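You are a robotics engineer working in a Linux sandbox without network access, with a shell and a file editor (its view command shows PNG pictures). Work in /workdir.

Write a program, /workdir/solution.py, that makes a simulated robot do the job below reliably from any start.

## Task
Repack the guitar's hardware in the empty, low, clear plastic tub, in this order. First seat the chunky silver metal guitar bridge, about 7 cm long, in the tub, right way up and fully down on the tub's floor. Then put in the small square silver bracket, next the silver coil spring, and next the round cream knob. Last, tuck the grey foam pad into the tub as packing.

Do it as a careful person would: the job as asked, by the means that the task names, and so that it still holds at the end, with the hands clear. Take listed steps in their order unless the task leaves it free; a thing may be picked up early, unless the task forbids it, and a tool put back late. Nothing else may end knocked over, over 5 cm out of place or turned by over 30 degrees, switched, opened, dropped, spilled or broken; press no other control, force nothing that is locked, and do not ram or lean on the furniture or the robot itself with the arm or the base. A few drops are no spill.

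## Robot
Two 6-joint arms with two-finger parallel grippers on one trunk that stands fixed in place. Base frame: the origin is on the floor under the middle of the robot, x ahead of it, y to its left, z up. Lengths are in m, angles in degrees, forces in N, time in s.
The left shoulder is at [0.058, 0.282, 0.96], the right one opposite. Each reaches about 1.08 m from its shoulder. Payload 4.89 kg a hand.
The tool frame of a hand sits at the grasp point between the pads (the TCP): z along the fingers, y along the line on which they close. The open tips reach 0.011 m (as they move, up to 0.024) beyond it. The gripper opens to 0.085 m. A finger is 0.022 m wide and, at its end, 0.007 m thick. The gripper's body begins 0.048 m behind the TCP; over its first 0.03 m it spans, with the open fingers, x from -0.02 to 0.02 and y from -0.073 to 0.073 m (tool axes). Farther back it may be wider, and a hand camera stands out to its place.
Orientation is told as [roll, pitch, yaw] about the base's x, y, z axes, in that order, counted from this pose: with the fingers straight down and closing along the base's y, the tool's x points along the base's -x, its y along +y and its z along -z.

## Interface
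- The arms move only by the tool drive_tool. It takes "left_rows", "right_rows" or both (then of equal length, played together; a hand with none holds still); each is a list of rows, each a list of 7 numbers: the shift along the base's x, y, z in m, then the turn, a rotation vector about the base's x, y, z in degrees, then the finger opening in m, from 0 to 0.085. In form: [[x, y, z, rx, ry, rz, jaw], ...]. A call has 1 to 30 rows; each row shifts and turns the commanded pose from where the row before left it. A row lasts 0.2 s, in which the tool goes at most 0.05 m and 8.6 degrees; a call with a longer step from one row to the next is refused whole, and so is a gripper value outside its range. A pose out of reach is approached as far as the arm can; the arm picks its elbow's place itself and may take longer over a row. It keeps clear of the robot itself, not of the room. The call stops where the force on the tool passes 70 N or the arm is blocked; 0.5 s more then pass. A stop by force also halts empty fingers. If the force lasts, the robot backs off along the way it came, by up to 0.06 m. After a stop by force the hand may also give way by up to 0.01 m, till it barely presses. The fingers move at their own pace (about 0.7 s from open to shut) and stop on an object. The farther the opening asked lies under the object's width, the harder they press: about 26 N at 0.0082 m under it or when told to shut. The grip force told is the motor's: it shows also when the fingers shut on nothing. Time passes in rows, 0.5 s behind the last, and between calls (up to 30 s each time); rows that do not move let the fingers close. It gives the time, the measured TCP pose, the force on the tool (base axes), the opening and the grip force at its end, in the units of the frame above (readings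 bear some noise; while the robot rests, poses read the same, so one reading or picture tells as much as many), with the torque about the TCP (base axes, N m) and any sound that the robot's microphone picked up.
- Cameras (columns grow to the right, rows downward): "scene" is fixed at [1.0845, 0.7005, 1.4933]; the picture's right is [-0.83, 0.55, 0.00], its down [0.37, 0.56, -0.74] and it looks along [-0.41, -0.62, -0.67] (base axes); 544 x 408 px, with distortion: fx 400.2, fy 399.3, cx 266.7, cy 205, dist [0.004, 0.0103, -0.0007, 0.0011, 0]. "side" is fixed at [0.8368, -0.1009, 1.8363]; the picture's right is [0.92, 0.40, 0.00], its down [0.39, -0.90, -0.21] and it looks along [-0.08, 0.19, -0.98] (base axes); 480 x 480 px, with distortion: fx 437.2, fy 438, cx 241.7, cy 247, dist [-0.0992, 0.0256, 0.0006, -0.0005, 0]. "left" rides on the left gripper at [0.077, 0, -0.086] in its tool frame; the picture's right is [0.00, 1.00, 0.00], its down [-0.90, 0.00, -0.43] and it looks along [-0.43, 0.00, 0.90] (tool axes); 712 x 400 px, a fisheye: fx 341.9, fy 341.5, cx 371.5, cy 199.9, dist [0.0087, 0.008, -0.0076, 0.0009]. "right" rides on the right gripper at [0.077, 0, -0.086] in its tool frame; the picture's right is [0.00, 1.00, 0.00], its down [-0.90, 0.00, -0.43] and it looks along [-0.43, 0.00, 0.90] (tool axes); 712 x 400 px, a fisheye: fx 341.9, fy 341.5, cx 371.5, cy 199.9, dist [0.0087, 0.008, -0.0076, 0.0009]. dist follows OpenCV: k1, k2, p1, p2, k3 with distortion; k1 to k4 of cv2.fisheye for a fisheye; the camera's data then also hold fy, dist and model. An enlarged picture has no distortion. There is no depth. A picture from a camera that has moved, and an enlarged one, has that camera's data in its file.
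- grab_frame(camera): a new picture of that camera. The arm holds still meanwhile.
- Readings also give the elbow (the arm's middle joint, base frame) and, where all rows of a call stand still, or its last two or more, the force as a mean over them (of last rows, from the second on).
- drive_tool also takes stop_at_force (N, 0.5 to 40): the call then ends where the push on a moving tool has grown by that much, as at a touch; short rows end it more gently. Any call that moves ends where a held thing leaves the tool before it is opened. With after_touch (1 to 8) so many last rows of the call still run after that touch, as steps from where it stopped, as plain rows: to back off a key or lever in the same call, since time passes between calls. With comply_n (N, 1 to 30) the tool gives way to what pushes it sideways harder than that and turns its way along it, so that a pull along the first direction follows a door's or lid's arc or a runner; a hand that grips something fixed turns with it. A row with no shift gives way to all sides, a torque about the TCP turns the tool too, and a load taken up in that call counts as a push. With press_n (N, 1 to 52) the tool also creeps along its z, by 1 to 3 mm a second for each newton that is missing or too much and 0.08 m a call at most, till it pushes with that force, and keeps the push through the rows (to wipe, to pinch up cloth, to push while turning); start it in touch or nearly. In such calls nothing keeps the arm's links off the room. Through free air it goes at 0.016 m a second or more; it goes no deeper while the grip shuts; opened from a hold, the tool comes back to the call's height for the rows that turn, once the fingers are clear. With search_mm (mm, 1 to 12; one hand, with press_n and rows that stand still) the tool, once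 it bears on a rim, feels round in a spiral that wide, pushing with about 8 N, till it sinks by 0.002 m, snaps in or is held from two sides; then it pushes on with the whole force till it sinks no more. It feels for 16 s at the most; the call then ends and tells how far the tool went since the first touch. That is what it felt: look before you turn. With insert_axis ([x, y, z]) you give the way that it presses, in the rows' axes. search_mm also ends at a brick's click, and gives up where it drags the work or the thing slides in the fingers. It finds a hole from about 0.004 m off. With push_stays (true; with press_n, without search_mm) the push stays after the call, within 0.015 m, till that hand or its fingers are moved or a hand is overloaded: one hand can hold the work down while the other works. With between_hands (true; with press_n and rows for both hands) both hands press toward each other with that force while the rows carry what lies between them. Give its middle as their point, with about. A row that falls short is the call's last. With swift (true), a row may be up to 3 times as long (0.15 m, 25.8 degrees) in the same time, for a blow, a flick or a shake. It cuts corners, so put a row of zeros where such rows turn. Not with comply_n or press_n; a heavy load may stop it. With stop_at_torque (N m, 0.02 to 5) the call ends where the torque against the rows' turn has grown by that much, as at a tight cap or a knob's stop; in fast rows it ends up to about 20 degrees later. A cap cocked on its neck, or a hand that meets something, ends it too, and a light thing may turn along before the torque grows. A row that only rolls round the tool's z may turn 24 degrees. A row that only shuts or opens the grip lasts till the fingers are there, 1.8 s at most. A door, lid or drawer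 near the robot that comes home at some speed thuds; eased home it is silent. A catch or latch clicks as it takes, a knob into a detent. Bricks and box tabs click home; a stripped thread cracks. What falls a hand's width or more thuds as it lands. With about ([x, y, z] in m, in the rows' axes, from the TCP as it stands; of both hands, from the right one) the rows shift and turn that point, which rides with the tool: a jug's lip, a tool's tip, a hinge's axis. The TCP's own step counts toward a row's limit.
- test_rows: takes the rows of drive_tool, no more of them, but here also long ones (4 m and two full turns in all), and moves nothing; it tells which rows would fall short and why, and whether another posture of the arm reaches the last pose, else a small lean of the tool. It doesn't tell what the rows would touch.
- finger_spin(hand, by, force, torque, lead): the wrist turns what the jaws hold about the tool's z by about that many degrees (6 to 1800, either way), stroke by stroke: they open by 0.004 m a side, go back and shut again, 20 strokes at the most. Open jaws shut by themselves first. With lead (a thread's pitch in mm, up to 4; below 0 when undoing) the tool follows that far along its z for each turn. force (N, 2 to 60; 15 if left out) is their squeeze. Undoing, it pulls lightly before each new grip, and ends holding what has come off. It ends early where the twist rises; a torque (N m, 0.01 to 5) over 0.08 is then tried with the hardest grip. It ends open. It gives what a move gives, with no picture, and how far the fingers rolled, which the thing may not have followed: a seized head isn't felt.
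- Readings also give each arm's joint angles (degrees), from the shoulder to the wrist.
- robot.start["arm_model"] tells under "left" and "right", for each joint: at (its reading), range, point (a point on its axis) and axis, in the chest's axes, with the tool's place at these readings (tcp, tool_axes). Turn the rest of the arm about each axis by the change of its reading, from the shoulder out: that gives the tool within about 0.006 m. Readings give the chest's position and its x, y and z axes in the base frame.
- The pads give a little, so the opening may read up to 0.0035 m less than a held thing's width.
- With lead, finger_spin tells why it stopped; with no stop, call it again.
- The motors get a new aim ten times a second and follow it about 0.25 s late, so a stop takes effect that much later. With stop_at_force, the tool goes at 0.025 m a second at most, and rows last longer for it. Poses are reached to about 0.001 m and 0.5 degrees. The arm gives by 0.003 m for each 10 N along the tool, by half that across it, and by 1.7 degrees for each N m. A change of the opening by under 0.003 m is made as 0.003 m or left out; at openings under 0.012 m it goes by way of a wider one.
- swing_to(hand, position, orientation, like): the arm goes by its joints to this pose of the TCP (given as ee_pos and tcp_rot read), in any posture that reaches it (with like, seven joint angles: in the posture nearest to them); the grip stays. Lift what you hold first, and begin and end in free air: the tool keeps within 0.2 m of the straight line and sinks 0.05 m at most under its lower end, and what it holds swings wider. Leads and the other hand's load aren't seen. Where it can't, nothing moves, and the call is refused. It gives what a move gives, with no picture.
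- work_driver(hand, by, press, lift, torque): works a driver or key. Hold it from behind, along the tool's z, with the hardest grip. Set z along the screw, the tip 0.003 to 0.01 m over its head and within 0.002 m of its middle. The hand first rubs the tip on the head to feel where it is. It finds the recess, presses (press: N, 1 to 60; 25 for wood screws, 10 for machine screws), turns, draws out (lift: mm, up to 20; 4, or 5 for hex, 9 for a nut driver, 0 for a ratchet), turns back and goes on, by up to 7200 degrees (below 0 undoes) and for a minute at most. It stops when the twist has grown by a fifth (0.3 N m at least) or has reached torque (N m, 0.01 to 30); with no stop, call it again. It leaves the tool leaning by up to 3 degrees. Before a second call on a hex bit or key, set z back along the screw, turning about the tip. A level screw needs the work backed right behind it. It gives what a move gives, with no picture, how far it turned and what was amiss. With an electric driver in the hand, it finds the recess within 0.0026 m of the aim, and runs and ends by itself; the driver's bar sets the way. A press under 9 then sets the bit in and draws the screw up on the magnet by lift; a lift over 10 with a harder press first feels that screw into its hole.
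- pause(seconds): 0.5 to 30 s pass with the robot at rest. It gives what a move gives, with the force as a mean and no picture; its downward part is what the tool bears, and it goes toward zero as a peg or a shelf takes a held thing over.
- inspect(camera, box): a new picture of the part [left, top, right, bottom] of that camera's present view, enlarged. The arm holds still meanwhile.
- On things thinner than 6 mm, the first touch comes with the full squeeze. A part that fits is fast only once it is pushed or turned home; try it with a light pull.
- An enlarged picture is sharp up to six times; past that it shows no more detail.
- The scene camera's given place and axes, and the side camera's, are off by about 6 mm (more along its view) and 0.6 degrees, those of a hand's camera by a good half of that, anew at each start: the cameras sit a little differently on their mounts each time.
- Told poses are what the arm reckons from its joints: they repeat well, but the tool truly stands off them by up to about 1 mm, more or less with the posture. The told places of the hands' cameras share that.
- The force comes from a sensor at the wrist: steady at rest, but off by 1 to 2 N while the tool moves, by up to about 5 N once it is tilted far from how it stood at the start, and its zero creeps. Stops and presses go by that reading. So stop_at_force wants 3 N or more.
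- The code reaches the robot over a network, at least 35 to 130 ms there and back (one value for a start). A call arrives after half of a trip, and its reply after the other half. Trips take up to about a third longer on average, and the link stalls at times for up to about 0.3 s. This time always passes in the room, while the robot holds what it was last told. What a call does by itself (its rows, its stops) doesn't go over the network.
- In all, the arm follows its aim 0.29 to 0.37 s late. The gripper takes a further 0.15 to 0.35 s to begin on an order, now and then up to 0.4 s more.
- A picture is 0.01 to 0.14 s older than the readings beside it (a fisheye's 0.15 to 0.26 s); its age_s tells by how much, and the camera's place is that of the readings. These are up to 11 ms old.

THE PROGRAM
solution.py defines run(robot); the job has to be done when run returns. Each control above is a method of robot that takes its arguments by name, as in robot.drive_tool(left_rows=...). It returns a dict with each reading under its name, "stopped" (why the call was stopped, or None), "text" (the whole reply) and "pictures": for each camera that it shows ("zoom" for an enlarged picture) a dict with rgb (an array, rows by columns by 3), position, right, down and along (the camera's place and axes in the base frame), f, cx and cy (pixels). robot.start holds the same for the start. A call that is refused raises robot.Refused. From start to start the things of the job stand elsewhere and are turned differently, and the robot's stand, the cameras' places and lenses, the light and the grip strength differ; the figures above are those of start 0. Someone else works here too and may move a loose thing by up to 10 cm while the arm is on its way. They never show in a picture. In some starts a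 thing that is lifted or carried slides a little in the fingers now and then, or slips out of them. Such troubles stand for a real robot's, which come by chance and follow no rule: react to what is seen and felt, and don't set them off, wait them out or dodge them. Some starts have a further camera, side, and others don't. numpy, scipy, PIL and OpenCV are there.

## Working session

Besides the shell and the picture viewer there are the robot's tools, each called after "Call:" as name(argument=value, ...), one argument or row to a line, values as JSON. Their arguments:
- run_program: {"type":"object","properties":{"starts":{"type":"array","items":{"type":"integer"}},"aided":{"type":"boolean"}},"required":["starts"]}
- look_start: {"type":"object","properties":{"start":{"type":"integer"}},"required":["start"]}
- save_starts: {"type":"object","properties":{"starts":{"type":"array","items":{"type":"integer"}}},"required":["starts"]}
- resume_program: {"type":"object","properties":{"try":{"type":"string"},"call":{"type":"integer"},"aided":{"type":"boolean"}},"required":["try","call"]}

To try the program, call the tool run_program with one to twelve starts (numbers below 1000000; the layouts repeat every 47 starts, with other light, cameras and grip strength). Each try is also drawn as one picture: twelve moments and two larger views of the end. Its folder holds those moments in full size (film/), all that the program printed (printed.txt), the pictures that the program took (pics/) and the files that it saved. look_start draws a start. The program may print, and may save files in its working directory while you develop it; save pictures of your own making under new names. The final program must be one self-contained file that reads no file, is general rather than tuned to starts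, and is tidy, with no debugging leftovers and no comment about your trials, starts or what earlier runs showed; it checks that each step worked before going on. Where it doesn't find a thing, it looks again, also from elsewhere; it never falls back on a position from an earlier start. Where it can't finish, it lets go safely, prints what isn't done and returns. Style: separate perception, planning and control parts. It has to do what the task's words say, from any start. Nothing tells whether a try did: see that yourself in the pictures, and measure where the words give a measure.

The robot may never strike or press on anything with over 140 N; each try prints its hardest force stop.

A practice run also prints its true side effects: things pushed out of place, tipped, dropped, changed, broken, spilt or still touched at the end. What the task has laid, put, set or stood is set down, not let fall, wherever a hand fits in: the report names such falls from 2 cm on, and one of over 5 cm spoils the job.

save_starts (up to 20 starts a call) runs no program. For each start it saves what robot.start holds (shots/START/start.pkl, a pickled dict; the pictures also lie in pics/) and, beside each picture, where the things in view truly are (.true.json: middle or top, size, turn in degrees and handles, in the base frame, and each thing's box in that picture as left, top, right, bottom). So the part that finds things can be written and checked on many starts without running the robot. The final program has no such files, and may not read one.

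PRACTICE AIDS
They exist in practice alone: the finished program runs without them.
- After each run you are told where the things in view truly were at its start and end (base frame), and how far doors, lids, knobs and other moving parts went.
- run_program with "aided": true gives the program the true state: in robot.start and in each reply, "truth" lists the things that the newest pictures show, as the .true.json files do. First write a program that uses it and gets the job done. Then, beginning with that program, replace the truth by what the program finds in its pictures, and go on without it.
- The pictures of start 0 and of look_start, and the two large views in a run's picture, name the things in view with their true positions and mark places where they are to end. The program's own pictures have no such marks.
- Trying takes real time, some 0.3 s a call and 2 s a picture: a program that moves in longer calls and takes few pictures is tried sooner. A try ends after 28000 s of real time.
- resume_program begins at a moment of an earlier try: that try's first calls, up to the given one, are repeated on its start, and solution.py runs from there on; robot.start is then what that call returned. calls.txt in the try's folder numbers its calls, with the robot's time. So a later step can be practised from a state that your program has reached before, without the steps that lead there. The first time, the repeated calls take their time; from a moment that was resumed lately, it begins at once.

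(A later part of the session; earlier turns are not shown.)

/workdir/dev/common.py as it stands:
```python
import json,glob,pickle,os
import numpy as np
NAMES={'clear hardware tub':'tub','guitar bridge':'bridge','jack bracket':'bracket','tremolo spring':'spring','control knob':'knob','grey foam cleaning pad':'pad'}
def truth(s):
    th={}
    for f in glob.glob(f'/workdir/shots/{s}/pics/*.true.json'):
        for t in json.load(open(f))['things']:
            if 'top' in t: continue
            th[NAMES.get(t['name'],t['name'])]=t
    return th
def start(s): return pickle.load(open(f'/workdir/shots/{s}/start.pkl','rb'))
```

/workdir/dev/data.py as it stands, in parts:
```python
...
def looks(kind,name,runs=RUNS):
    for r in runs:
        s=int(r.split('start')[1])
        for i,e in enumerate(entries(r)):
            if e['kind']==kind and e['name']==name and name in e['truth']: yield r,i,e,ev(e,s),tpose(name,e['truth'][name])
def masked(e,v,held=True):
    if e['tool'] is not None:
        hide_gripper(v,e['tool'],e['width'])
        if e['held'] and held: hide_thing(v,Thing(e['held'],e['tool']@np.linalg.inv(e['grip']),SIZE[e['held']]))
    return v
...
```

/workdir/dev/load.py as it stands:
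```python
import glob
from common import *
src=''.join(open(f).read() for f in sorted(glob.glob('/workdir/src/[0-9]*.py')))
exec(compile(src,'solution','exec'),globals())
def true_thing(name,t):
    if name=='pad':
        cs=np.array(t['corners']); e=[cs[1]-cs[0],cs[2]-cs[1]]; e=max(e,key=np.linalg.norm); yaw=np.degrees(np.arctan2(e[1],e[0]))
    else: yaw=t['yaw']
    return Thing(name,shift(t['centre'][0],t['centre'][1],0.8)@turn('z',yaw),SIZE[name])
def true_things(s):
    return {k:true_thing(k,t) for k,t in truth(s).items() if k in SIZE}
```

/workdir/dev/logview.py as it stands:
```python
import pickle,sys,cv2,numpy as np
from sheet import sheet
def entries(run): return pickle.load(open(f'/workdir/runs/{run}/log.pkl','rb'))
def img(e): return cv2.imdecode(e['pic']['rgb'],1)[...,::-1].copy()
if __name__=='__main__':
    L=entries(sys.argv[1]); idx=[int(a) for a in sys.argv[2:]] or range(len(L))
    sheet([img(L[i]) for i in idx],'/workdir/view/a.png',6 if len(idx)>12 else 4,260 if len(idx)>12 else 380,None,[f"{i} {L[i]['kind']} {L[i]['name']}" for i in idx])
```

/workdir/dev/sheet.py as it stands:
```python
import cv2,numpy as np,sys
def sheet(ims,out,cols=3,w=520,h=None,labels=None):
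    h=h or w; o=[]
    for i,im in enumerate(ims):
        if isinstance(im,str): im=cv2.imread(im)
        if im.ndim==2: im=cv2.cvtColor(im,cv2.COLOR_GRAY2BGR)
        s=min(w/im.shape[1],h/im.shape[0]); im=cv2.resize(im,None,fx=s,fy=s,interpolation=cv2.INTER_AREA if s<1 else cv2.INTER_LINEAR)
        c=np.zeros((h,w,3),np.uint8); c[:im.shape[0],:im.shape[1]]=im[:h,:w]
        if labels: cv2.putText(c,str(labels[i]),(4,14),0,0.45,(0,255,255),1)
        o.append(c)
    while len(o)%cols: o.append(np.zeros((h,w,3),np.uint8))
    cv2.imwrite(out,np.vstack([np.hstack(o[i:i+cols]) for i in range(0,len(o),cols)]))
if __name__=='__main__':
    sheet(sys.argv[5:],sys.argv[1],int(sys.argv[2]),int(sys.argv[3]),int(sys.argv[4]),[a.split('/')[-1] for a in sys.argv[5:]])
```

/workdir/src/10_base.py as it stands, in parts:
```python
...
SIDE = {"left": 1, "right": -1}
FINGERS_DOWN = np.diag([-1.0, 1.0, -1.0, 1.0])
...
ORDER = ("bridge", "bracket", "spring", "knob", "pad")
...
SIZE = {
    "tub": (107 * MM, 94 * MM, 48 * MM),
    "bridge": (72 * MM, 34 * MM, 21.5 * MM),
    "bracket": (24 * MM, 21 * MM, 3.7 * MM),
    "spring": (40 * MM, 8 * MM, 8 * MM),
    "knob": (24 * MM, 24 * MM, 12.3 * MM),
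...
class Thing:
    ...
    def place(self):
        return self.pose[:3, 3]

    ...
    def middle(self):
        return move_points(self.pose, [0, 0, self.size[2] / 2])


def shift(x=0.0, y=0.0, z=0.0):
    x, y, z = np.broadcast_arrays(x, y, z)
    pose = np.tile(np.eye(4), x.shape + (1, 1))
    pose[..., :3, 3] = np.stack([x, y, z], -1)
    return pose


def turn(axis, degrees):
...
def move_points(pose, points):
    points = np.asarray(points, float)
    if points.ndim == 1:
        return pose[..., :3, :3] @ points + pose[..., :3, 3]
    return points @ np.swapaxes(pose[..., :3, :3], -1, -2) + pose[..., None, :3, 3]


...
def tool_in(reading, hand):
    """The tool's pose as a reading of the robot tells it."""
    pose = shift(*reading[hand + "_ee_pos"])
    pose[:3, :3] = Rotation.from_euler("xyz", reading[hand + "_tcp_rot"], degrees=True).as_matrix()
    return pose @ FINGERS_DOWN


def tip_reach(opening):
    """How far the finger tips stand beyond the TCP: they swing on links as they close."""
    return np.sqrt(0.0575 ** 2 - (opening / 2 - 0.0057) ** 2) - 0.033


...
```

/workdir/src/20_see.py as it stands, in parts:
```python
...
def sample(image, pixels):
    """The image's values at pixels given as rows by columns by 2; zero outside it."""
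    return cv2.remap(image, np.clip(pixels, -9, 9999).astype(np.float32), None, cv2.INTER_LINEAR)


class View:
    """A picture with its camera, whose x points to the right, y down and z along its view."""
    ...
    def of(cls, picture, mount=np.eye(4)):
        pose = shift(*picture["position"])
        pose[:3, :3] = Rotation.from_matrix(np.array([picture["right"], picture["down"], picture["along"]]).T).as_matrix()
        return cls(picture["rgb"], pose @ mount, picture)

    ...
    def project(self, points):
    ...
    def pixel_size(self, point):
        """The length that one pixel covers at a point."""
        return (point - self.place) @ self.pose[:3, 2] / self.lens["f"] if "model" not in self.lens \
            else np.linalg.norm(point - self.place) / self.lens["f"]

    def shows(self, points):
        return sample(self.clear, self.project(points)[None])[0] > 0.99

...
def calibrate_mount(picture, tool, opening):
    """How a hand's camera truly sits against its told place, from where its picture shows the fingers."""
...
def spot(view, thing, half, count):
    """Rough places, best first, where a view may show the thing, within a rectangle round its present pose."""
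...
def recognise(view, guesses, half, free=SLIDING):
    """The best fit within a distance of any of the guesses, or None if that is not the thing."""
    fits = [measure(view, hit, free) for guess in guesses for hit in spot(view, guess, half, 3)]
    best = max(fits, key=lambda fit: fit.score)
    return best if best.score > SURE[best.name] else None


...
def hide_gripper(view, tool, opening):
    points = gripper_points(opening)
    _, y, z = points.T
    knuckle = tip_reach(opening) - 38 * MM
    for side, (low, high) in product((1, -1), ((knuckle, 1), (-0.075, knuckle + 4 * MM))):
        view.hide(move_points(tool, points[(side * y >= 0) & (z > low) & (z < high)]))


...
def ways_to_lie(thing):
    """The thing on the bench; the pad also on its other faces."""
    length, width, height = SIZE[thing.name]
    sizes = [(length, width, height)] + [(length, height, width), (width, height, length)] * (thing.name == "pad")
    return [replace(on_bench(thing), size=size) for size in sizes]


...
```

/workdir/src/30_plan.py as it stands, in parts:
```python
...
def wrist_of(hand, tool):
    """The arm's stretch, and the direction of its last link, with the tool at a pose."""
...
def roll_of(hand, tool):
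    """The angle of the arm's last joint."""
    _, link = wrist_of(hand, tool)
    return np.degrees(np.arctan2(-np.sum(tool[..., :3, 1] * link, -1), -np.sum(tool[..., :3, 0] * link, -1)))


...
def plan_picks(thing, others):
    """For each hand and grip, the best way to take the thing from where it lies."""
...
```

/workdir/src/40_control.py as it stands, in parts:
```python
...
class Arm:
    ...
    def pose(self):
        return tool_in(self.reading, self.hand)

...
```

```bash
cd /workdir && cut -c1-200 runs/010_start0/trace.txt | head -150
```

```text
      #1 t0 inspect {'camera': 'side', 'box': [218, 283, 298, 364]}
  _search -> tub[857.8 -52.9 800. ] y-48 t0.0 s0.90 [err [6.8 1.1 0. ] yaw -0.0 @1]
      #2 t0 inspect {'camera': 'side', 'box': [188, 334, 253, 399]}
  _search -> bridge[ 818.3 -176.4  800. ] y72 t0.0 s0.98 [err [ 6.3  0.6 -0.2] yaw 0.0 @2]
      #3 t0 inspect {'camera': 'side', 'box': [284, 159, 324, 200]}
  _search -> knob[827.  319.8 800. ] y1 t0.0 s0.96 [err [ 9.  -0.2  0.1] yaw -82.8 @3]
      #4 t0 inspect {'camera': 'side', 'box': [202, 391, 246, 434]}
  _search -> bracket[ 865.7 -267.2  800. ] y10 t0.0 s0.98 [err [ 5.7  1.8 -0.1] yaw 0.2 @4]
      #5 t0 inspect {'camera': 'side', 'box': [335, 140, 388, 193]}
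  _search -> pad[948.4 406.8 800. ] y24 t0.0 s0.95 [err [ 8.4 -1.2  0. ] yaw 23.7 @5]
      #6 t0 inspect {'camera': 'side', 'box': [292, 244, 341, 294]}
  _search -> spring[938. 122. 800.] y69 t0.0 s0.89 [err [ 7. -1.  0.] yaw -0.0 @6]
  survey -> 
    tub[850.7 -55.1 800. ] y-48 t0.0 s0.90 [err [-0.3 -1.1  0. ] yaw -0.0 @6]
    bridge[ 811.2 -178.6  800. ] y72 t0.0 s0.98 [err [-0.8 -1.6 -0.2] yaw 0.0 @6]
    bracket[ 858.6 -269.4  800. ] y10 t0.0 s0.98 [err [-1.4 -0.4 -0.1] yaw 0.2 @6]
    spring[930.9 119.8 800. ] y69 t0.0 s0.89 [err [-0.1 -3.2  0. ] yaw -0.0 @6]
    knob[819.9 317.6 800. ] y1 t0.0 s0.96 [err [ 1.9 -2.4  0.1] yaw -82.8 @6]
    pad[941.3 404.6 800. ] y24 t0.0 s0.95 [err [ 1.3 -3.4  0. ] yaw 23.7 @6]
pack(bridge)
take(Pick(right bridge[ 811.2 -178.6  800. ] y72 t0.0 s0.98 [err [-0.8 -1.6 -0.2] yaw 0.0 @6] w34 lean5 c1))
      #7 t15 l 11r d[-24 143 -90] j85 -> [ 499.6  420.4 1019.9] w85.1 g0.1 f[-0.2, 0.2, -0.1]  
      #8 t20 r 18r d[ 291   30 -219] j85 -> [ 811.6 -177.3  878.1] w85.1 g0.0 f[0.0, 0.0, -0.1]  
      #9 t20 inspect {'camera': 'right', 'box': [245, 83, 507, 345]}
  look_closely -> (bridge[ 812.7 -177.7  800. ] y72 t0.0 s0.98 [err [ 0.7 -0.7 -0.2] yaw 0.4 @9], .)
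      #10 t22 r 3r d[0 0 0] j48 -> [ 811.6 -177.3  878.1] w48.1 g0.0 f[-0.2, 0.1, 0.0]  
      #11 t24 r 4r d[2 1 0] j48 -> [ 813.5 -176.6  878.4] w48.5 g0.0 f[-0.9, -0.4, -0.2]  
      #12 t27 r 14r d[  0   0 -49] j48 F4 -> [ 813.8 -176.6  828.9] w48.1 g0.0 f[-0.3, 0.1, 0.4]  
  lower -> -0.0008
      #13 t29 r 3r d[0 0 0] j22 -> [ 814.  -176.5  829.1] w34.0 g25.9 f[0.6, -0.2, 0.9]  
  close_on -> True
      #14 t32 r 8r d[ 0  0 57] j22 -> [ 813.2 -176.8  886.1] w34.0 g25.7 f[-0.3, 0.0, -2.2]  
put_in(right, Drop(at [851. -55. 803.] y-48 fall0 c2))
      #15 t37 r 23r d[ 39 121   0] j22 -> [851.9 -56.  885.9] w34.0 g25.9 f[-0.2, -0.6, -1.4]  
      #16 t37 inspect {'camera': 'right', 'box': [205, 47, 547, 389]}
  look_closely -> (tub[850.3 -53.5 800. ] y-48 t0.0 s0.84 [err [-0.7  0.5  0. ] yaw 0.2 @16], .)
set_down(right, Drop(at [850. -53. 803.] y-48 fall0 c2), 0.0050)
      #17 t39 r 6r d[-1  1  0] j22 -> [851.  -55.2 885. ] w34.0 g25.8 f[0.1, 0.1, -1.2]  
      #18 t44 r 17r d[  0   1 -55] j22 F8 -> [851.1 -53.9 833.1] w34.0 g25.9 f[0.2, 0.0, 3.6]  
  lower -> 0.0004
      #19 t46 r 3r d[0 0 0] j39 -> [851.  -54.  833.2] w39.2 g0.0 f[0.5, 0.0, 0.9]  
      #20 t48 r 8r d[ 0  0 57] j39 -> [850.9 -53.9 887.4] w39.2 g0.0 f[0.2, -0.3, 0.1]  
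      #21 t50 r 3r d[0 0 0] j22 -> [850.9 -53.9 887.4] w22.6 g0.1 f[0.1, -0.4, 0.0]  
  close_on -> False
  let_go -> True
account_for(right)
      #22 t52 r 3r d[0 0 0] j85 -> [850.9 -53.9 887.4] w85.1 g0.0 f[-0.1, -0.1, 0.2]  
      #23 t52 inspect {'camera': 'right', 'box': [207, 49, 545, 387]}
  look_closely -> (tub[850.4 -53.3 800. ] y-48 t0.0 s0.95 [err [-0.6  0.7  0. ] yaw 0.2 @23], .)
  bridge_in_tub -> bridge[849.7 -52.3 803.8] y-47 t0.6 s0.95 [err [-0.4  0.7 -0.4] yaw 0.6 @23]
note_packed(bridge[849.7 -52.3 803. ] y-47 t0.0 s0.95 [err [-0.3  0.7 -1.2] yaw 0.6 @23])
pack(bracket)
take(Pick(right bracket[ 858.6 -269.4  800. ] y10 t0.0 s0.98 [err [-1.4 -0.4 -0.1] yaw 0.2 @23] w21 lean0 c0))
      #24 t58 r 16r d[   8 -216  -10] j85 -> [ 858.9 -269.4  877.9] w85.1 g0.1 f[-0.1, 0.7, 0.2]  
      #25 t58 inspect {'camera': 'right', 'box': [296, 117, 458, 278]}
  look_closely -> (bracket[ 860.3 -269.5  800. ] y11 t0.0 s0.94 [err [ 0.3 -0.5 -0.1] yaw 0.5 @25], .)
      #26 t61 r 3r d[0 0 0] j35 -> [ 858.9 -269.4  877.9] w34.8 g0.0 f[-0.3, 0.8, 0.1]  
      #27 t62 r 4r d[1 0 0] j35 -> [ 860.4 -269.2  877.9] w34.8 g0.1 f[-0.6, -0.3, 0.0]  
      #28 t66 r 17r d[  0   0 -57] j35 F4 -> [ 860.2 -269.3  823.1] w35.2 g0.1 f[-0.3, 0.2, 1.1] stopped in row 17 (right hand): the force on the tool changed by as much as was asked; the commanded po
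  lower -> -0.0002
      #29 t68 r 4r d[0 0 2] j35 -> [ 860.4 -269.2  824. ] w34.8 g0.1 f[-0.5, 0.0, 0.0]  
      #30 t70 r 3r d[0 0 0] j9 -> [ 860.4 -269.2  824. ] w20.7 g26.2 f[0.0, -0.1, 0.4]  
  close_on -> True
      #31 t72 r 8r d[ 0  0 57] j9 -> [ 860.4 -269.4  881.1] w20.7 g26.2 f[-0.3, 0.1, -0.3]  
put_in(right, Drop(at [863. -77. 816.] y-47 fall1 c2))
      #32 t76 r 16r d[  2 193   0] j9 -> [862.3 -76.7 881.4] w20.7 g26.1 f[-0.4, -0.1, 0.0]  
      #33 t76 inspect {'camera': 'right', 'box': [205, 0, 582, 353]}
  look_closely -> (tub[850.5 -53.5 800. ] y-48 t0.0 s0.90 [err [-0.5  0.5  0. ] yaw 0.2 @33], .)
set_down(right, Drop(at [863. -77. 816.] y-47 fall1 c2), 0.0050)
      #34 t80 r 12r d[  1   0 -39] j9 F4 -> [863.1 -76.8 843.5] w20.7 g25.9 f[-0.6, 0.1, 1.8]  
  lower -> 0.0010
      #35 t82 r 3r d[0 0 0] j26 -> [863.1 -76.9 842.3] w26.3 g0.0 f[-0.3, 0.4, 0.6]  
      #36 t84 r 7r d[ 0  0 48] j26 -> [863.3 -76.6 890.4] w26.3 g0.0 f[-0.1, 0.1, 0.2]  
      #37 t86 r 3r d[0 0 0] j9 -> [863.3 -76.6 890.3] w8.9 g0.1 f[-0.2, 0.3, 0.0]  
  close_on -> False
  let_go -> True
account_for(right)
      #38 t88 r 3r d[0 0 0] j85 -> [863.3 -76.6 890.3] w84.7 g0.0 f[0.0, 0.1, 0.0]  
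      #39 t88 inspect {'camera': 'right', 'box': [211, 0, 569, 336]}
  look_closely -> (tub[850.3 -53.5 800. ] y-48 t0.0 s0.94 [err [-0.7  0.5  0. ] yaw 0.2 @39], .)
      #40 t88 inspect {'camera': 'right', 'box': [299, 112, 450, 264]}
      #41 t88 grab_frame {'camera': 'right'}
      #42 t88 inspect {'camera': 'right', 'box': [292, 15, 456, 179]}
  look_closely -> (None, None)
note_packed(bracket[862.9 -77.  816.5] y-47 t0.0 s0.94 [err [-3.1 -2.   0.4] yaw -3.4 @42])
pack(spring)
take(Pick(left spring[930.9 119.8 800. ] y-111 t0.0 s0.89 [err [-0.1 -3.2  0. ] yaw -0.0 @42] w40 lean20 c6))
      #43 t96 r 23r d[-363 -343  130] j85 -> [ 499.2 -420.6 1019.8] w84.7 g0.1 f[0.0, 0.2, 0.2]  
      #44 t102 l 24r d[ 429 -300 -140] j85 -> [928.9 119.8 879.4] w85.1 g0.0 f[-0.9, 0.7, -0.5]  
      #45 t102 inspect {'camera': 'left', 'box': [273, 52, 477, 256]}
  look_closely -> (spring[930.3 121.1 800. ] y-110 t0.0 s0.93 [err [-0.7 -1.9  0. ] yaw 0.8 @45], .)
      #46 t104 l 3r d[0 0 0] j54 -> [928.9 119.8 879.4] w54.4 g0.1 f[-0.5, 0.8, -0.6]  
      #47 t105 l 4r d[-1  2  0] j54 -> [929.  121.9 879.6] w54.4 g0.1 f[-0.8, 0.0, -0.3]  
      #48 t110 l 18r d[ -1   0 -59] j54 F4 -> [927.8 121.7 822.2] w54.4 g0.1 f[-0.4, 0.0, 2.9]  
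  lower -> -0.0007
      #49 t111 l 4r d[0 0 3] j54 -> [927.7 121.6 823.2] w54.4 g0.1 f[-0.4, 0.4, 0.1]  
      #50 t113 l 3r d[0 0 0] j28 -> [927.6 121.6 824.5] w40.0 g25.9 f[-1.4, 0.4, 2.4]  
  close_on -> True
      #51 t116 l 8r d[ 0  0 57] j28 -> [927.3 121.5 879.9] w40.0 g25.9 f[-0.4, 0.6, -0.2]  
put_in(left, Drop(at [833. -68. 803.] y-47 fall12 c6))
      #52 t120 l 17r d[ -96 -191    2] j28 -> [831.3 -68.7 882. ] w40.0 g25.9 f[0.0, 0.6, 0.5]  
      #53 t120 inspect {'camera': 'left', 'box': [202, 43, 539, 379]}
  look_closely -> (tub[850.3 -56.  800. ] y-48 t0.0 s0.84 [err [-0.7 -2.   0. ] yaw 0.5 @53], .)
set_down(left, Drop(at [834. -69. 803.] y-47 fall13 c7), 0.0050)
      #54 t122 l 6r d[ 1 -2  0] j28 -> [833.  -70.7 881.5] w40.0 g25.4 f[0.0, -0.1, 0.7]  
      #55 t125 l 12r d[  0   0 -40] j28 F4 -> [833.3 -70.8 842. ] w40.0 g25.6 f[-0.2, -0.3, 0.5]  
  lower -> 0.0001
      #56 t127 l 3r d[0 0 0] j45 -> [833.3 -70.9 842.1] w44.8 g0.0 f[-0.6, -0.2, 0.8]  
      #57 t129 l 8r d[ 0  0 49] j45 -> [833.  -70.8 889.9] w45.1 g0.1 f[-0.4, -0.4, 0.6]  
      #58 t131 l 3r d[0 0 0] j28 -> [833.  -70.9 889.9] w28.1 g0.1 f[0.1, -0.4, 0.4]  
  close_on -> False
  let_go -> True
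account_for(left)
      #59 t133 l 3r d[0 0 0] j85 -> [833.  -70.9 889.9] w85.1 g0.1 f[0.1, -0.1, 0.6]  
      #60 t133 inspect {'camera': 'left', 'box': [208, 33, 536, 361]}
  look_closely -> (tub[850.3 -56.2 800. ] y-48 t0.0 s0.92 [err [-0.7 -2.2  0. ] yaw 0.4 @60], .)
      #61 t133 inspect {'camera': 'left', 'box': [277, 44, 472, 238]}
      #62 t133 grab_frame {'camera': 'left'}
      #63 t133 inspect {'camera': 'left', 'box': [224, 63, 410, 249]}
  look_closely -> (None, None)
note_packed(spring[834.2 -69.2 803. ] y-47 t0.0 s0.93 [err [ 3.2  2.8 -1. ] yaw -1.2 @63])
pack(knob)
take(Pick(left knob[819.9 317.6 800. ] y1 t0.0 s0.96 [err [ 1.9 -2.4  0.1] yaw -82.8 @63] w24 lean15 c2))
      #64 t139 l 18r d[-18 388 -10] j85 -> [814.9 318.  880.2] w85.1 g0.0 f[-0.5, -0.1, -0.1]  
      #65 t139 inspect {'camera': 'left', 'box': [288, 89, 455, 256]}
  look_closely -> (knob[817.8 318.3 800. ] y3 t0.0 s0.96 [err [-0.2 -1.7  0.1] yaw -80.9 @65], .)
      #66 t142 l 3r d[0 0 0] j38 -> [814.9 318.  880.2] w38.1 g0.0 f[-0.6, 0.0, -0.1]  
      #67 t143 l 4r d[-2  0  0] j38 -> [812.8 318.  880.2] w38.1 g0.1 f[-0.2, 0.1, -0.2]  
      #68 t147 l 15r d[  0   0 -51] j38 F4 -> [812.7 318.3 828.8] w38.1 g0.1 f[-0.6, 0.4, 0.4]  
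  lower -> -0.0004
      #69 t149 l 3r d[0 0 0] j12 -> [812.7 318.3 829.1] w23.7 g24.8 f[-0.5, 0.3, 1.2]  
  close_on -> True
      #70 t151 l 8r d[ 0  0 56] j12 -> [812.6 318.6 884.5] w23.7 g24.4 f[-1.2, 0.5, -0.1]  
put_in(left, Drop(at [869. -79. 816.] y-47 fall5 c3))
      #71 t156 l 19r d[  53 -394    1] j12 -> [865.8 -76.9 885.7] w23.7 g24.4 f[-0.8, 0.8, -0.7]  
      #72 t156 inspect {'camera': 'left', 'box': [182, 0, 576, 327]}
  look_closely -> (tub[849.1 -54.7 800. ] y-48 t0.0 s0.90 [err [-1.9 -0.7  0. ] yaw 0.2 @72], .)
set_down(left, Drop(at [868. -78. 816.] y-47 fall5 c3), 0.0050)
      #73 t159 l 6r d[-1  3 -1] j12 -> [865.2 -74.1 884.8] w23.7 g25.0 f[-0.8, -0.1, -0.3]  
      #74 t162 l 11r d[ -1   0 -34] j12 F4 -> [864.4 -74.  850.1] w23.7 g25.0 f[-0.7, 0.2, -0.5]  
  lower -> -0.0003
      #75 t163 l 3r d[0 0 0] j29 -> [864.4 -74.  850.2] w28.9 g0.1 f[-0.9, 0.3, -0.2]  
      #76 t165 l 7r d[ 0  0 42] j29 -> [864.1 -73.7 892.2] w28.9 g0.1 f[-0.6, 0.4, -0.5]  
      #77 t167 l 3r d[0 0 0] j12 -> [864.1 -73.7 892.1] w11.5 g0.1 f[-0.5, 0.0, -0.8]  
  close_on -> False
  let_go -> True
account_for(left)
      #78 t170 l 3r d[0 0 0] j85 -> [864.1 -73.7 892.1] w85.1 g0.0 f[-0.3, 0.2, -0.4]  
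      #79 t170 inspect {'camera': 'left', 'box': [189, 0, 567, 315]}
  look_closely -> (tub[848.9 -54.7 800. ] y-48 t0.0 s0.95 [err [-2.1 -0.7  0. ] yaw 0.2 @79], .)
```

```bash
cd /workdir && cut -c1-200 runs/010_start2/trace.txt; grep -v '^      #' runs/010_start11/trace.txt | cut -c1-200 | sed -n '1,200p' | tail -75
```

```text
      #1 t0 inspect {'camera': 'side', 'box': [193, 193, 280, 280]}
  _search -> tub[929.6 159.8 800. ] y-2 t0.0 s0.92 [err [-10.4  -2.2   0. ] yaw 0.4 @1]
      #2 t0 inspect {'camera': 'side', 'box': [309, 201, 378, 271]}
  _search -> bridge[1023.4  -52.6  800. ] y138 t0.0 s0.97 [err [-10.6  -2.6  -0.2] yaw -0.1 @2]
      #3 t0 inspect {'camera': 'side', 'box': [117, 170, 163, 216]}
  _search -> knob[942.2 395.7 800. ] y1 t0.0 s0.95 [err [-10.8  -3.3   0.1] yaw 8.0 @3]
      #4 t0 inspect {'camera': 'side', 'box': [242, 300, 291, 349]}
  _search -> bracket[783.6  28.9 800. ] y15 t0.0 s0.98 [err [-10.4  -3.1  -0.1] yaw -0.0 @4]
      #5 t0 inspect {'camera': 'side', 'box': [129, 180, 193, 244]}
  _search -> pad[919.6 333.  800. ] y-29 t0.0 s0.96 [err [-10.4  -4.    0. ] yaw -29.1 @5]
      #6 t0 inspect {'camera': 'side', 'box': [177, 189, 232, 244]}
  _search -> spring[948. 244. 800.] y43 t0.0 s0.92 [err [-10.  -2.   0.] yaw 0.6 @6]
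  survey -> 
    tub[935.4 159.8 800. ] y-2 t0.0 s0.92 [err [-4.6 -2.2  0. ] yaw 0.4 @6]
    bridge[1029.2  -52.5  800. ] y138 t0.0 s0.97 [err [-4.8 -2.5 -0.2] yaw -0.1 @6]
    bracket[789.4  29.  800. ] y15 t0.0 s0.98 [err [-4.6 -3.  -0.1] yaw -0.0 @6]
    spring[953.8 244.1 800. ] y43 t0.0 s0.92 [err [-4.2 -1.9  0. ] yaw 0.6 @6]
    knob[948.  395.8 800. ] y1 t0.0 s0.95 [err [-5.  -3.2  0.1] yaw 8.0 @6]
    pad[925.4 333.1 800. ] y-29 t0.0 s0.96 [err [-4.6 -3.9  0. ] yaw -29.1 @6]
pack(bridge)
Stopped, as the bridge is out of reach. Not packed: bridge, bracket, spring, knob, pad.
withdraw()
      #7 t15 l 12r d[  16  137 -139] j85 -> [ 499.7  420.1 1020.1] w85.3 g0.1 f[-0.7, -0.7, 0.4]  
      #8 t18 r 13r d[  86  131 -145] j85 -> [ 499.7 -419.6 1020. ] w85.3 g0.1 f[-0.4, -0.4, 0.0]  
note_packed(knob[ 926.  -134.8  816.5] y-45 t0.0 s0.96 [err [-2.  -1.8 -3.3] yaw -85.7 @79])
pack(pad)
take(Pick(left pad[876.8 245.3 800. ] y-2 t0.0 s0.95 [err [ 0.8 -2.7  0. ] yaw -2.4 @79] w39 lean40 c5))
  look_closely -> (pad[874.3 247.2 800. ] y-3 t0.0 s0.84 [err [-1.7 -0.8  0. ] yaw -2.7 @82], .)
  lower -> 0.0000
  close_on -> True
put_in(left, Drop(at [ 945. -157.  816.] y-45 fall15 c16))
  look_closely -> (tub[ 947.7 -153.5  800. ] y-44 t0.0 s0.66 [err [-0.3  0.5  0. ] yaw 0.1 @89], .)
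set_down(left, Drop(at [ 945. -157.  816.] y-44 fall14 c16), 0.0050)
  lower -> -0.0002
  close_on -> False
  let_go -> True
account_for(left)
  look_closely -> (tub[ 947.7 -153.7  800. ] y-44 t0.0 s0.63 [err [-0.3  0.3  0. ] yaw 0.1 @95], .)
  look_closely -> (pad[1027.3  -40.   800. ] y-86 t0.0 s0.77 [err [ 79.3 116.   -9.2] yaw -86.1 @98], .)
pack(pad)
take(Pick(right pad[1027.3  -40.   800. ] y-86 t0.0 s0.77 [err [ 79.3 116.   -9.2] yaw -86.1 @98] w39 lean40 c11))
  look_closely -> (None, None)
pad: the pad is not where it was
account_for(right)
  look_closely -> (None, None)
pack(pad)
search(pad)
  _search -> None
  _search -> pad[1060.  -430.2  800. ] y-90 t0.0 s0.78 [err [ 112.  -274.2  -19.5] yaw 89.8 @113]
take(Pick(right pad[1060.  -430.2  800. ] y-90 t0.0 s0.78 [err [ 112.  -274.2  -19.5] yaw 89.8 @113] w60 lean30 c9))
  look_closely -> (pad[1023.7 -457.7  800. ] y-90 t0.0 s0.74 [err [  75.7 -301.7  -19.5] yaw -89.7 @115], .)
pad: the pad lies elsewhere than planned
pack(pad)
take(Pick(right pad[1023.7 -457.7  800. ] y-90 t0.0 s0.74 [err [  75.7 -301.7  -19.5] yaw -89.7 @115] w60 lean20 c8))
  look_closely -> (None, None)
pad: the pad is not where it was
account_for(right)
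  look_closely -> (None, None)
pack(pad)
search(pad)
  _search -> None
  _search -> pad[1061.8 -428.4  800. ] y-90 t0.0 s0.78 [err [ 113.8 -272.4  -19.5] yaw 90.0 @129]
take(Pick(right pad[1061.8 -428.4  800. ] y-90 t0.0 s0.78 [err [ 113.8 -272.4  -19.5] yaw 90.0 @129] w60 lean30 c9))
  look_closely -> (pad[1025.9 -455.4  800. ] y-90 t0.0 s0.74 [err [  77.9 -299.4  -19.5] yaw -89.6 @131], .)
pad: the pad lies elsewhere than planned
pack(pad)
take(Pick(right pad[1025.9 -455.4  800. ] y-90 t0.0 s0.74 [err [  77.9 -299.4  -19.5] yaw -89.6 @131] w60 lean20 c8))
  look_closely -> (None, None)
pad: the pad is not where it was
account_for(right)
  look_closely -> (None, None)
pack(pad)
search(pad)
  _search -> None
  _search -> pad[1063.6 -424.8  800. ] y-90 t0.0 s0.78 [err [ 115.6 -268.8  -19.5] yaw -90.0 @145]
take(Pick(right pad[1063.6 -424.8  800. ] y-90 t0.0 s0.78 [err [ 115.6 -268.8  -19.5] yaw -90.0 @145] w60 lean30 c9))
  look_closely -> (pad[1029.6 -453.6  800. ] y-86 t0.0 s0.74 [err [  81.6 -297.6  -19.5] yaw -86.4 @147], .)
pad: the pad lies elsewhere than planned
pack(pad)
take(Pick(right pad[1029.6 -453.6  800. ] y-86 t0.0 s0.74 [err [  81.6 -297.6  -19.5] yaw -86.4 @147] w60 lean20 c8))
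  look_closely -> (None, None)
pad: the pad is not where it was
account_for(right)
  look_closely -> (None, None)
pack(pad)
search(pad)
  _search -> None
  _search -> pad[1067.2 -424.8  800. ] y-87 t0.0 s0.77 [err [ 119.2 -268.8  -19.5] yaw -86.6 @161]
take(Pick(right pad[1067.2 -424.8  800. ] y-87 t0.0 s0.77 [err [ 119.2 -268.8  -19.5] yaw -86.6 @161] w60 lean30 c9))
  look_closely -> (pad[1030.6 -455.3  800. ] y-86 t0.0 s0.77 [err [  82.6 -299.3  -19.5] yaw -86.2 @163], .)
pad: the pad lies elsewhere than planned
pack(pad)
take(Pick(right pad[1030.6 -455.3  800. ] y-86 t0.0 s0.77 [err [  82.6 -299.3  -19.5] yaw -86.2 @163] w60 lean20 c8))
  look_closely -> (None, None)
pad: the pad is not where it was
account_for(right)
  look_closely -> (None, None)
Stopped, as the pad did not go in after many tries. Not packed: pad.
withdraw()
```

```bash
cd /workdir/runs/010_start11/pics && python3 ../../../dev/sheet.py /workdir/view/a.png 4 400 400 082_zoom.png 089_zoom.png 095_zoom.png 097_right.png 097_left.png 098_zoom.png 113_zoom.png 115_zoom.png 2>&1 | tail -1; ls | grep -E '^(09|11)' | grep png
```

```text
AttributeError: 'NoneType' object has no attribute 'ndim'
097_zoom.png
098_zoom.png
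099_right.png
112_zoom.png
119_zoom.png
```

```bash
cd /workdir/runs/010_start11/pics && ls *.png | tr '\n' ' '; grep -E 'inspect|grab' ../trace.txt | cut -c7-40 | tr '\n' ' ' | head -c 1800
```

```text
000_left.png 000_right.png 000_scene.png 000_side.png 001_zoom.png 002_zoom.png 004_zoom.png 005_zoom.png 006_zoom.png 007_zoom.png 011_zoom.png 020_zoom.png 030_zoom.png 033_zoom.png 043_zoom.png 051_zoom.png 052_zoom.png 053_right.png 054_zoom.png 057_zoom.png 067_zoom.png 075_zoom.png 076_zoom.png 077_right.png 078_zoom.png 080_zoom.png 089_zoom.png 097_zoom.png 098_zoom.png 099_right.png 100_zoom.png 104_zoom.png 112_zoom.png 119_zoom.png 120_zoom.png 121_left.png 122_zoom.png 126_zoom.png 127_right.png 128_zoom.png 129_zoom.png 130_right.png 131_zoom.png 134_side.png 135_zoom.png 136_zoom.png 137_zoom.png 138_scene.png 139_zoom.png 141_zoom.png 144_zoom.png 145_right.png 146_zoom.png 147_zoom.png 148_right.png 149_zoom.png 151_side.png 152_zoom.png 153_zoom.png 154_zoom.png 155_scene.png 156_zoom.png 158_zoom.png 160_zoom.png 161_right.png 163_zoom.png 164_zoom.png 165_right.png 166_zoom.png 168_side.png 169_zoom.png 170_zoom.png 171_zoom.png 172_scene.png 173_zoom.png 175_zoom.png 177_zoom.png 178_right.png 179_zoom.png 180_zoom.png 181_right.png 182_zoom.png 185_side.png 186_zoom.png 187_zoom.png 188_zoom.png 189_scene.png 190_zoom.png 192_zoom.png 194_zoom.png 195_right.png 196_zoom.png 197_zoom.png 198_right.png 199_zoom.png #1 t0 inspect {'camera': 'side', ' #2 t0 inspect {'camera': 'side', ' #3 t0 inspect {'camera': 'side', ' #4 t0 inspect {'camera': 'side', ' #5 t0 inspect {'camera': 'side', ' #6 t0 inspect {'camera': 'side', ' #9 t20 inspect {'camera': 'right', #15 t34 inspect {'camera': 'right' #23 t51 inspect {'camera': 'right' #25 t57 inspect {'camera':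 'right' #33 t73 inspect {'camera': 'right' #39 t85 inspect {'camera': 'right' #40 t85 inspect {'camera': 'right' #41 t85 grab_frame {'camera': 'rig #42 t85 inspect {'camera': 'right' #44 t90 inspect {'camera': 'right' #52 t108 inspect {'camera': 'right #58 t120 inspect {'camera': 'right #59 t120 inspect {'camera': 'right #60 t120 grab_frame {'camera': 'ri #61 t120 inspect {'camera': 'right #63 t125 inspect {'camera': 'right #70 t140 inspect {'camera': 'right #76 t151 inspect {'camera': 'right #77 t151 inspect {'camera': 'right #78 t151 grab_frame {'camera': 'ri #79 t151 inspect {'camera': 'right #82 t164 inspect {'camera': 'left' #89 t179 inspect {'camera': 'left' #95 t191 inspect {'camera': 'left' #96 t191 inspect {'camera': 'left' #97 t191 grab_frame {'camera': 'le #98 t191 inspect {'camera': 'left' #101 t206 inspect {'camera': 'righ #102 t206 grab_frame {'camera': 'r #103 t206 inspect {'camera': 'righ #104 t206 inspect {'camera': 'righ #105 t206 grab_frame {'camera': 'r #106 t206 inspect {'camera': 'righ #108 t214 grab_frame {'camera': 's #109 t214 inspect {'camera': 'side #110 t214 inspect {'camera': 'side #111 t214 inspect {'camera': 'side #112 t214 grab_frame {'camera': 's #113 t214 inspect {'camera': 'scen #115 t224 inspect {'camera': 'righ #117 t228 inspect {'camera': 'righ #118 t228 grab_frame {'camera': 'r #119 t228 inspect {'camera': 'righ #120 t228 inspect {'camera': 'righ #121 t228 grab_frame {'camera': 'r #122 t228 inspe
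```

```bash
cd /workdir/dev && cat > runlog.py <<'EOF'
from vw import *
import functools,sys
class Run:
    def __init__(s,name):
        s.dir=glob.glob(f'/workdir/runs/*{name}')[-1] if not name[0].isdigit() or '_' in name else sorted(glob.glob(f'/workdir/runs/*_start{name}'))[-1]
        s.log=pickle.load(open(s.dir+'/log.pkl','rb')); s.startno=int(s.dir.split('start')[-1])
        files=sorted(f for f in glob.glob(s.dir+'/pics/*.png') if not os.path.basename(f).startswith('000'))
        s.file=dict(zip([e['n'] for e in s.log if e['name'] in('inspect','grab_frame')],files)); s.by={e['n']:e for e in s.log}
    def pic(s,n):
        f=s.dir+f'/pics/000_{n}.png' if isinstance(n,str) else s.file[n]
        return {**json.load(open(f[:-3]+'json')),'rgb':cv2.imread(f)[...,::-1].copy()}
    def cam(s,n): return n if isinstance(n,str) else s.by[n]['kw']['camera']
    def reading(s,n):
        return next((e['rep'] for e in s.log[::-1] if e['n']<=n and 'left_ee_pos' in e['rep']),None) or s.log[0].get('start')
    @functools.cache
    def mount(s,h):
        st=s.log[0].get('start') or start(s.startno)
        return calibrate_mount(s.pic(h),tool_in(st,h),st[h+'_grip_width']) if h in SIDE else np.eye(4)
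    def view(s,n):
        c=s.cam(n); v=View.of(s.pic(n),s.mount(c))
        if c in SIDE and not isinstance(n,str):
            r=s.reading(n); hide_gripper(v,tool_in(r,c),r[c+'_grip_width'])
        return v
    def truth(s,n): return {NAMES[t['name']]:t for t in s.by[n]['rep'].get('truth',[]) if t['name'] in NAMES and 'centre' in t}
np.set_printoptions(precision=2,suppress=True,linewidth=170)
if __name__=='__main__':
    R=Run(sys.argv[1]); ns=[int(a) if a.isdigit() else a for a in sys.argv[2:]] or list(R.file)
    c=2 if len(ns)<=4 else 3 if len(ns)<=6 else 4 if len(ns)<=12 else 6
    sheet([R.pic(n)['rgb'][...,::-1].copy() for n in ns],'/workdir/view/a.png',c,1500//c if c>2 else 620,None,[f'#{n} {R.cam(n)}' for n in ns])
EOF
python3 runlog.py 010_start11 82 89 95 97 98 113 115 76
```

```text
(no output)
```

View /workdir/view/a.png

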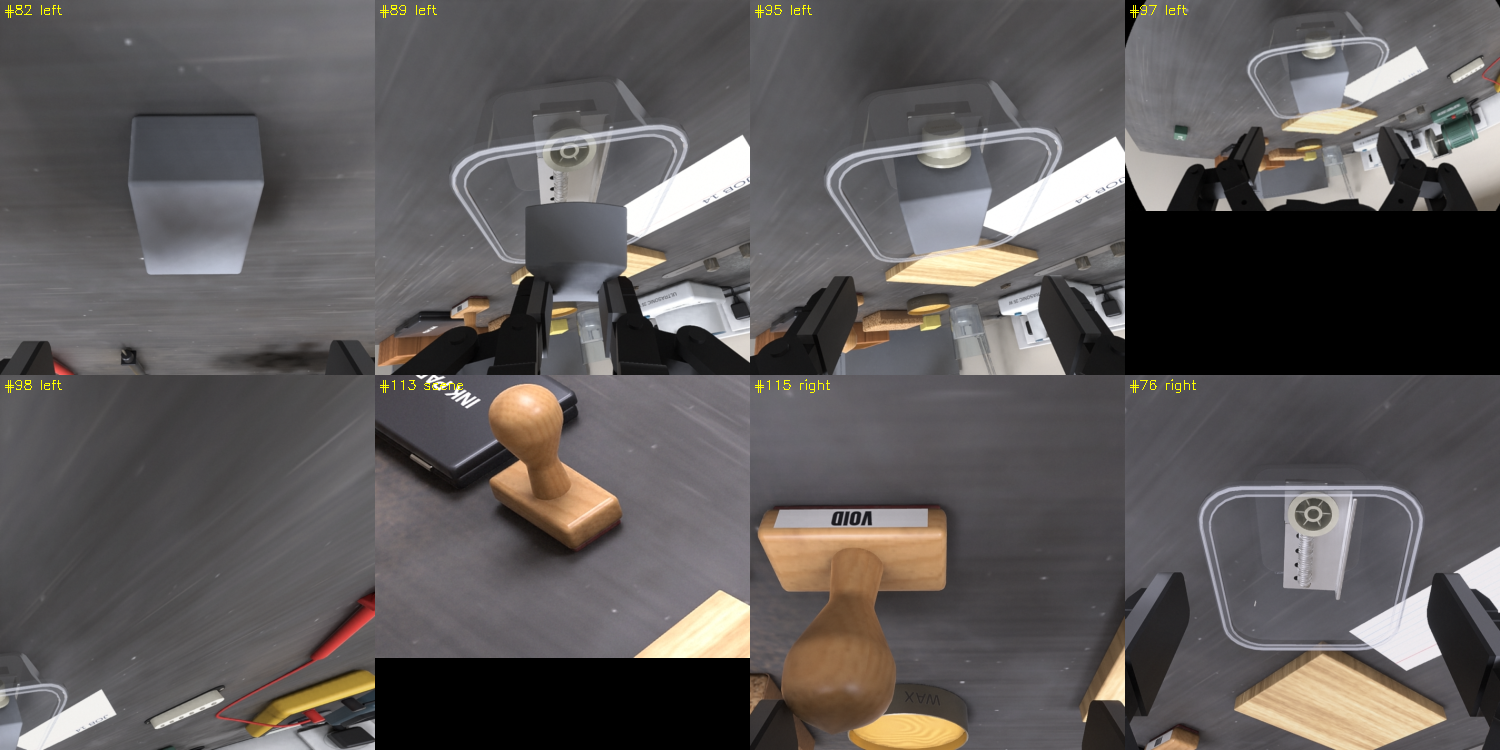

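```bash
cd /workdir/dev && cat > r2.py <<'EOF'
from load import *
T=true_things(2); b=T['bridge']
for hand in SIDE:
  for side in (0,180):
    o=[]
    for lean in range(-60,61,10):
        tool=b.pose@turn('z',side)@shift(z=0.006)@turn('y',-lean)@FINGERS_DOWN@shift(z=-tip_reach(.034))
        o.append(f"{lean}:{wrist_of(hand,tool)[0]*1e3:.0f}/{roll_of(hand,tool):.0f}")
    print(hand,side,*o)
# minimal stretch for every thing in every layout
for s in range(47):
    T=true_things(s); o=''
    for n in ORDER:
        p=plan_picks(T[n],[t for k,t in T.items() if k!=n])
        if not p or min(q.cost for q in p)>7: o+=f" {n} {np.round(T[n].place[:2],2)} {min([q.cost for q in p]+[99]):.0f}"
    if o: print(s,o)
EOF
python3 r2.py
```

```text
left 0 -60:804/164 -50:811/161 -40:829/158 -30:857/157 -20:893/156 -10:934/156 0:979/157 10:1027/158 20:1074/160 30:1121/162 40:1166/164 50:1208/167 60:1246/170
left 180 -60:1246/-10 -50:1208/-13 -40:1166/-16 -30:1121/-18 -20:1074/-20 -10:1027/-22 0:979/-23 10:934/-24 20:893/-24 30:857/-23 40:829/-22 50:811/-19 60:804/-16
right 0 -60:870/130 -50:867/125 -40:873/123 -30:884/122 -20:900/122 -10:919/123 0:940/125 10:963/127 20:988/130 30:1013/134 40:1039/139 50:1067/145 60:1095/153
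right 180 -60:1095/-27 -50:1067/-35 -40:1039/-41 -30:1013/-46 -20:988/-50 -10:963/-53 0:940/-55 10:919/-57 20:900/-58 30:884/-58 40:873/-57 50:867/-55 60:870/-50
2  bridge [ 1.03 -0.05] 99 spring [0.96 0.25] 9
3  spring [ 0.95 -0.01] 7
7  spring [ 1.   -0.11] 40
21  spring [ 1. -0.] 9
27  bridge [ 0.98 -0.14] 99
29  spring [1.04 0.04] 99
34  pad [1.03 0.15] 9
37  spring [ 1.   -0.14] 7
38  bridge [ 1.01 -0.17] 99
```

```bash
cd /workdir/dev && cat > colour.py <<'EOF'
from runlog import *
import data
def feat(view,thing):
    x,y=np.meshgrid(np.linspace(-.36,.36,15),np.linspace(-.36,.36,15))
    top=move_points(thing.pose,np.stack([x,y,0*x+(0.64 if thing.name=='bridge' else 1)],-1)*thing.size)
    a=np.linspace(0,6.283,60); ring=thing.place+np.stack([np.cos(a),np.sin(a),0*a],-1)*(thing.size[0]*.7+0.012)
    ring=ring[view.shows(ring)]
    sm=cv2.GaussianBlur(view.rgb,None,max(0.001/view.pixel_size(thing.middle),.3))
    c=np.log(sample(sm,view.project(top))+10); b=np.median(np.log(sample(sm,view.project(ring)[None])[0]+10),0)
    d=np.median(c.reshape(-1,3),0)-b; g=c.mean(-1)
    return np.r_[d.mean(),d[0]-d[2],d[1]-(d[0]+d[2])/2,np.percentile(np.hypot(*np.gradient(g)),90)]
for n in ORDER:
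    F={}
    for s in range(60):
        st=start(s); T=true_things(s)
        for c in ('side','scene'):
            if c in st['pictures']:
                v=View.of(st['pictures'][c]); 
                if not v.shows(T[n].middle[None])[0]: continue
                h=spot(v,T[n],0.03,1)[0]; F.setdefault(c,[]).append(feat(v,h))
    for r,i,e,v,T in data.looks('close',n): F.setdefault('hand',[]).append(feat(data.masked(e,v,False),Thing(n,T,SIZE[n])))
    for r,i,e,v,T in data.looks('far',n): F.setdefault('zoom',[]).append(feat(v,spot(v,Thing(n,T,SIZE[n]),.03,1)[0]))
    for c,f in F.items(): f=np.array(f); print(n,c,len(f),'min',f.min(0),'med',np.median(f,0),'max',f.max(0))
R=Run('010_start11')
for k,p,yaw,size in ((98,(1.0273,-.04),-86,SIZE['pad']),(115,(1.0237,-.4577),-90,SIZE['pad']),(113,(1.06,-.43),-90,SIZE['pad'])):
    v=R.view(k); t=recognise(v,ways_to_lie(Thing('pad',shift(*p,.8)@turn('z',yaw),size)),0.02); print(k,t.size,t.score,feat(v,t))
EOF
sed -i 's/^def mount(s,h):/def mount(s,h):/' data.py; python3 colour.py
```

```text
bridge side 60 min [ 0.38 -0.13 -0.01  0.  ] med [ 0.72 -0.    0.02  0.07] max [0.91 0.16 0.05 0.16]
bridge scene 60 min [ 0.45 -0.14 -0.01  0.01] med [0.68 0.01 0.02 0.07] max [0.87 0.21 0.05 0.27]
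bridge hand 10 min [ 0.49 -0.05 -0.    0.15] med [0.66 0.03 0.01 0.22] max [1.08 0.11 0.02 0.31]
bridge zoom 10 min [ 0.76 -0.04 -0.01  0.17] med [0.87 0.01 0.02 0.2 ] max [0.98 0.08 0.05 0.33]
bracket side 60 min [ 0.36 -0.1  -0.    0.04] med [ 0.68 -0.01  0.02  0.19] max [0.9  0.1  0.06 0.3 ]
bracket scene 60 min [ 0.36 -0.14 -0.01  0.06] med [0.66 0.01 0.02 0.16] max [0.86 0.16 0.06 0.28]
bracket hand 9 min [ 0.4  -0.02  0.    0.27] med [0.54 0.03 0.01 0.31] max [0.84 0.06 0.02 0.41]
bracket zoom 9 min [ 0.58 -0.05  0.    0.2 ] med [ 0.8  -0.01  0.01  0.32] max [0.92 0.06 0.04 0.37]
spring side 60 min [ 0.23 -0.08 -0.01  0.06] med [ 0.48 -0.01  0.01  0.1 ] max [0.61 0.05 0.03 0.15]
spring scene 60 min [ 0.08 -0.05 -0.    0.06] med [0.4  0.   0.01 0.09] max [0.63 0.12 0.03 0.14]
spring hand 8 min [ 0.35 -0.01  0.    0.07] med [0.62 0.   0.01 0.09] max [0.66 0.03 0.01 0.13]
spring zoom 8 min [ 0.29 -0.01  0.    0.07] med [0.4  0.01 0.01 0.1 ] max [0.45 0.04 0.02 0.11]
knob side 60 min [-0.3  -0.02 -0.    0.11] med [0.37 0.06 0.04 0.2 ] max [0.48 0.15 0.06 0.42]
knob scene 60 min [0.06 0.02 0.02 0.08] med [0.3  0.07 0.04 0.24] max [0.51 0.18 0.09 0.42]
knob hand 8 min [0.19 0.08 0.04 0.28] med [0.44 0.09 0.05 0.31] max [0.47 0.11 0.06 0.35]
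knob zoom 8 min [0.23 0.06 0.04 0.28] med [0.28 0.08 0.05 0.4 ] max [0.44 0.1  0.05 0.42]
pad side 60 min [ 0.43 -0.1  -0.03  0.  ] med [ 0.56 -0.07 -0.01  0.01] max [0.65 0.03 0.04 0.02]
pad scene 60 min [ 0.36 -0.1  -0.01  0.  ] med [ 0.53 -0.07 -0.    0.01] max [0.7  0.04 0.02 0.02]
pad hand 10 min [ 0.21 -0.09 -0.01  0.03] med [ 0.41 -0.07 -0.01  0.06] max [ 0.54 -0.06 -0.    0.1 ]
pad zoom 8 min [ 0.51 -0.09 -0.01  0.  ] med [ 0.53 -0.07 -0.01  0.  ] max [ 0.65 -0.06  0.    0.  ]
98 (0.039, 0.028, 0.059500000000000004) 0.7660970484603296 [0.63 0.07 0.04 0.06]
115 (0.059500000000000004, 0.028, 0.039) 0.742616120763709 [0.29 0.21 0.08 0.32]
113 (0.059500000000000004, 0.028, 0.039) 0.7831461760690321 [0.04 0.64 0.06 0.2 ]
```

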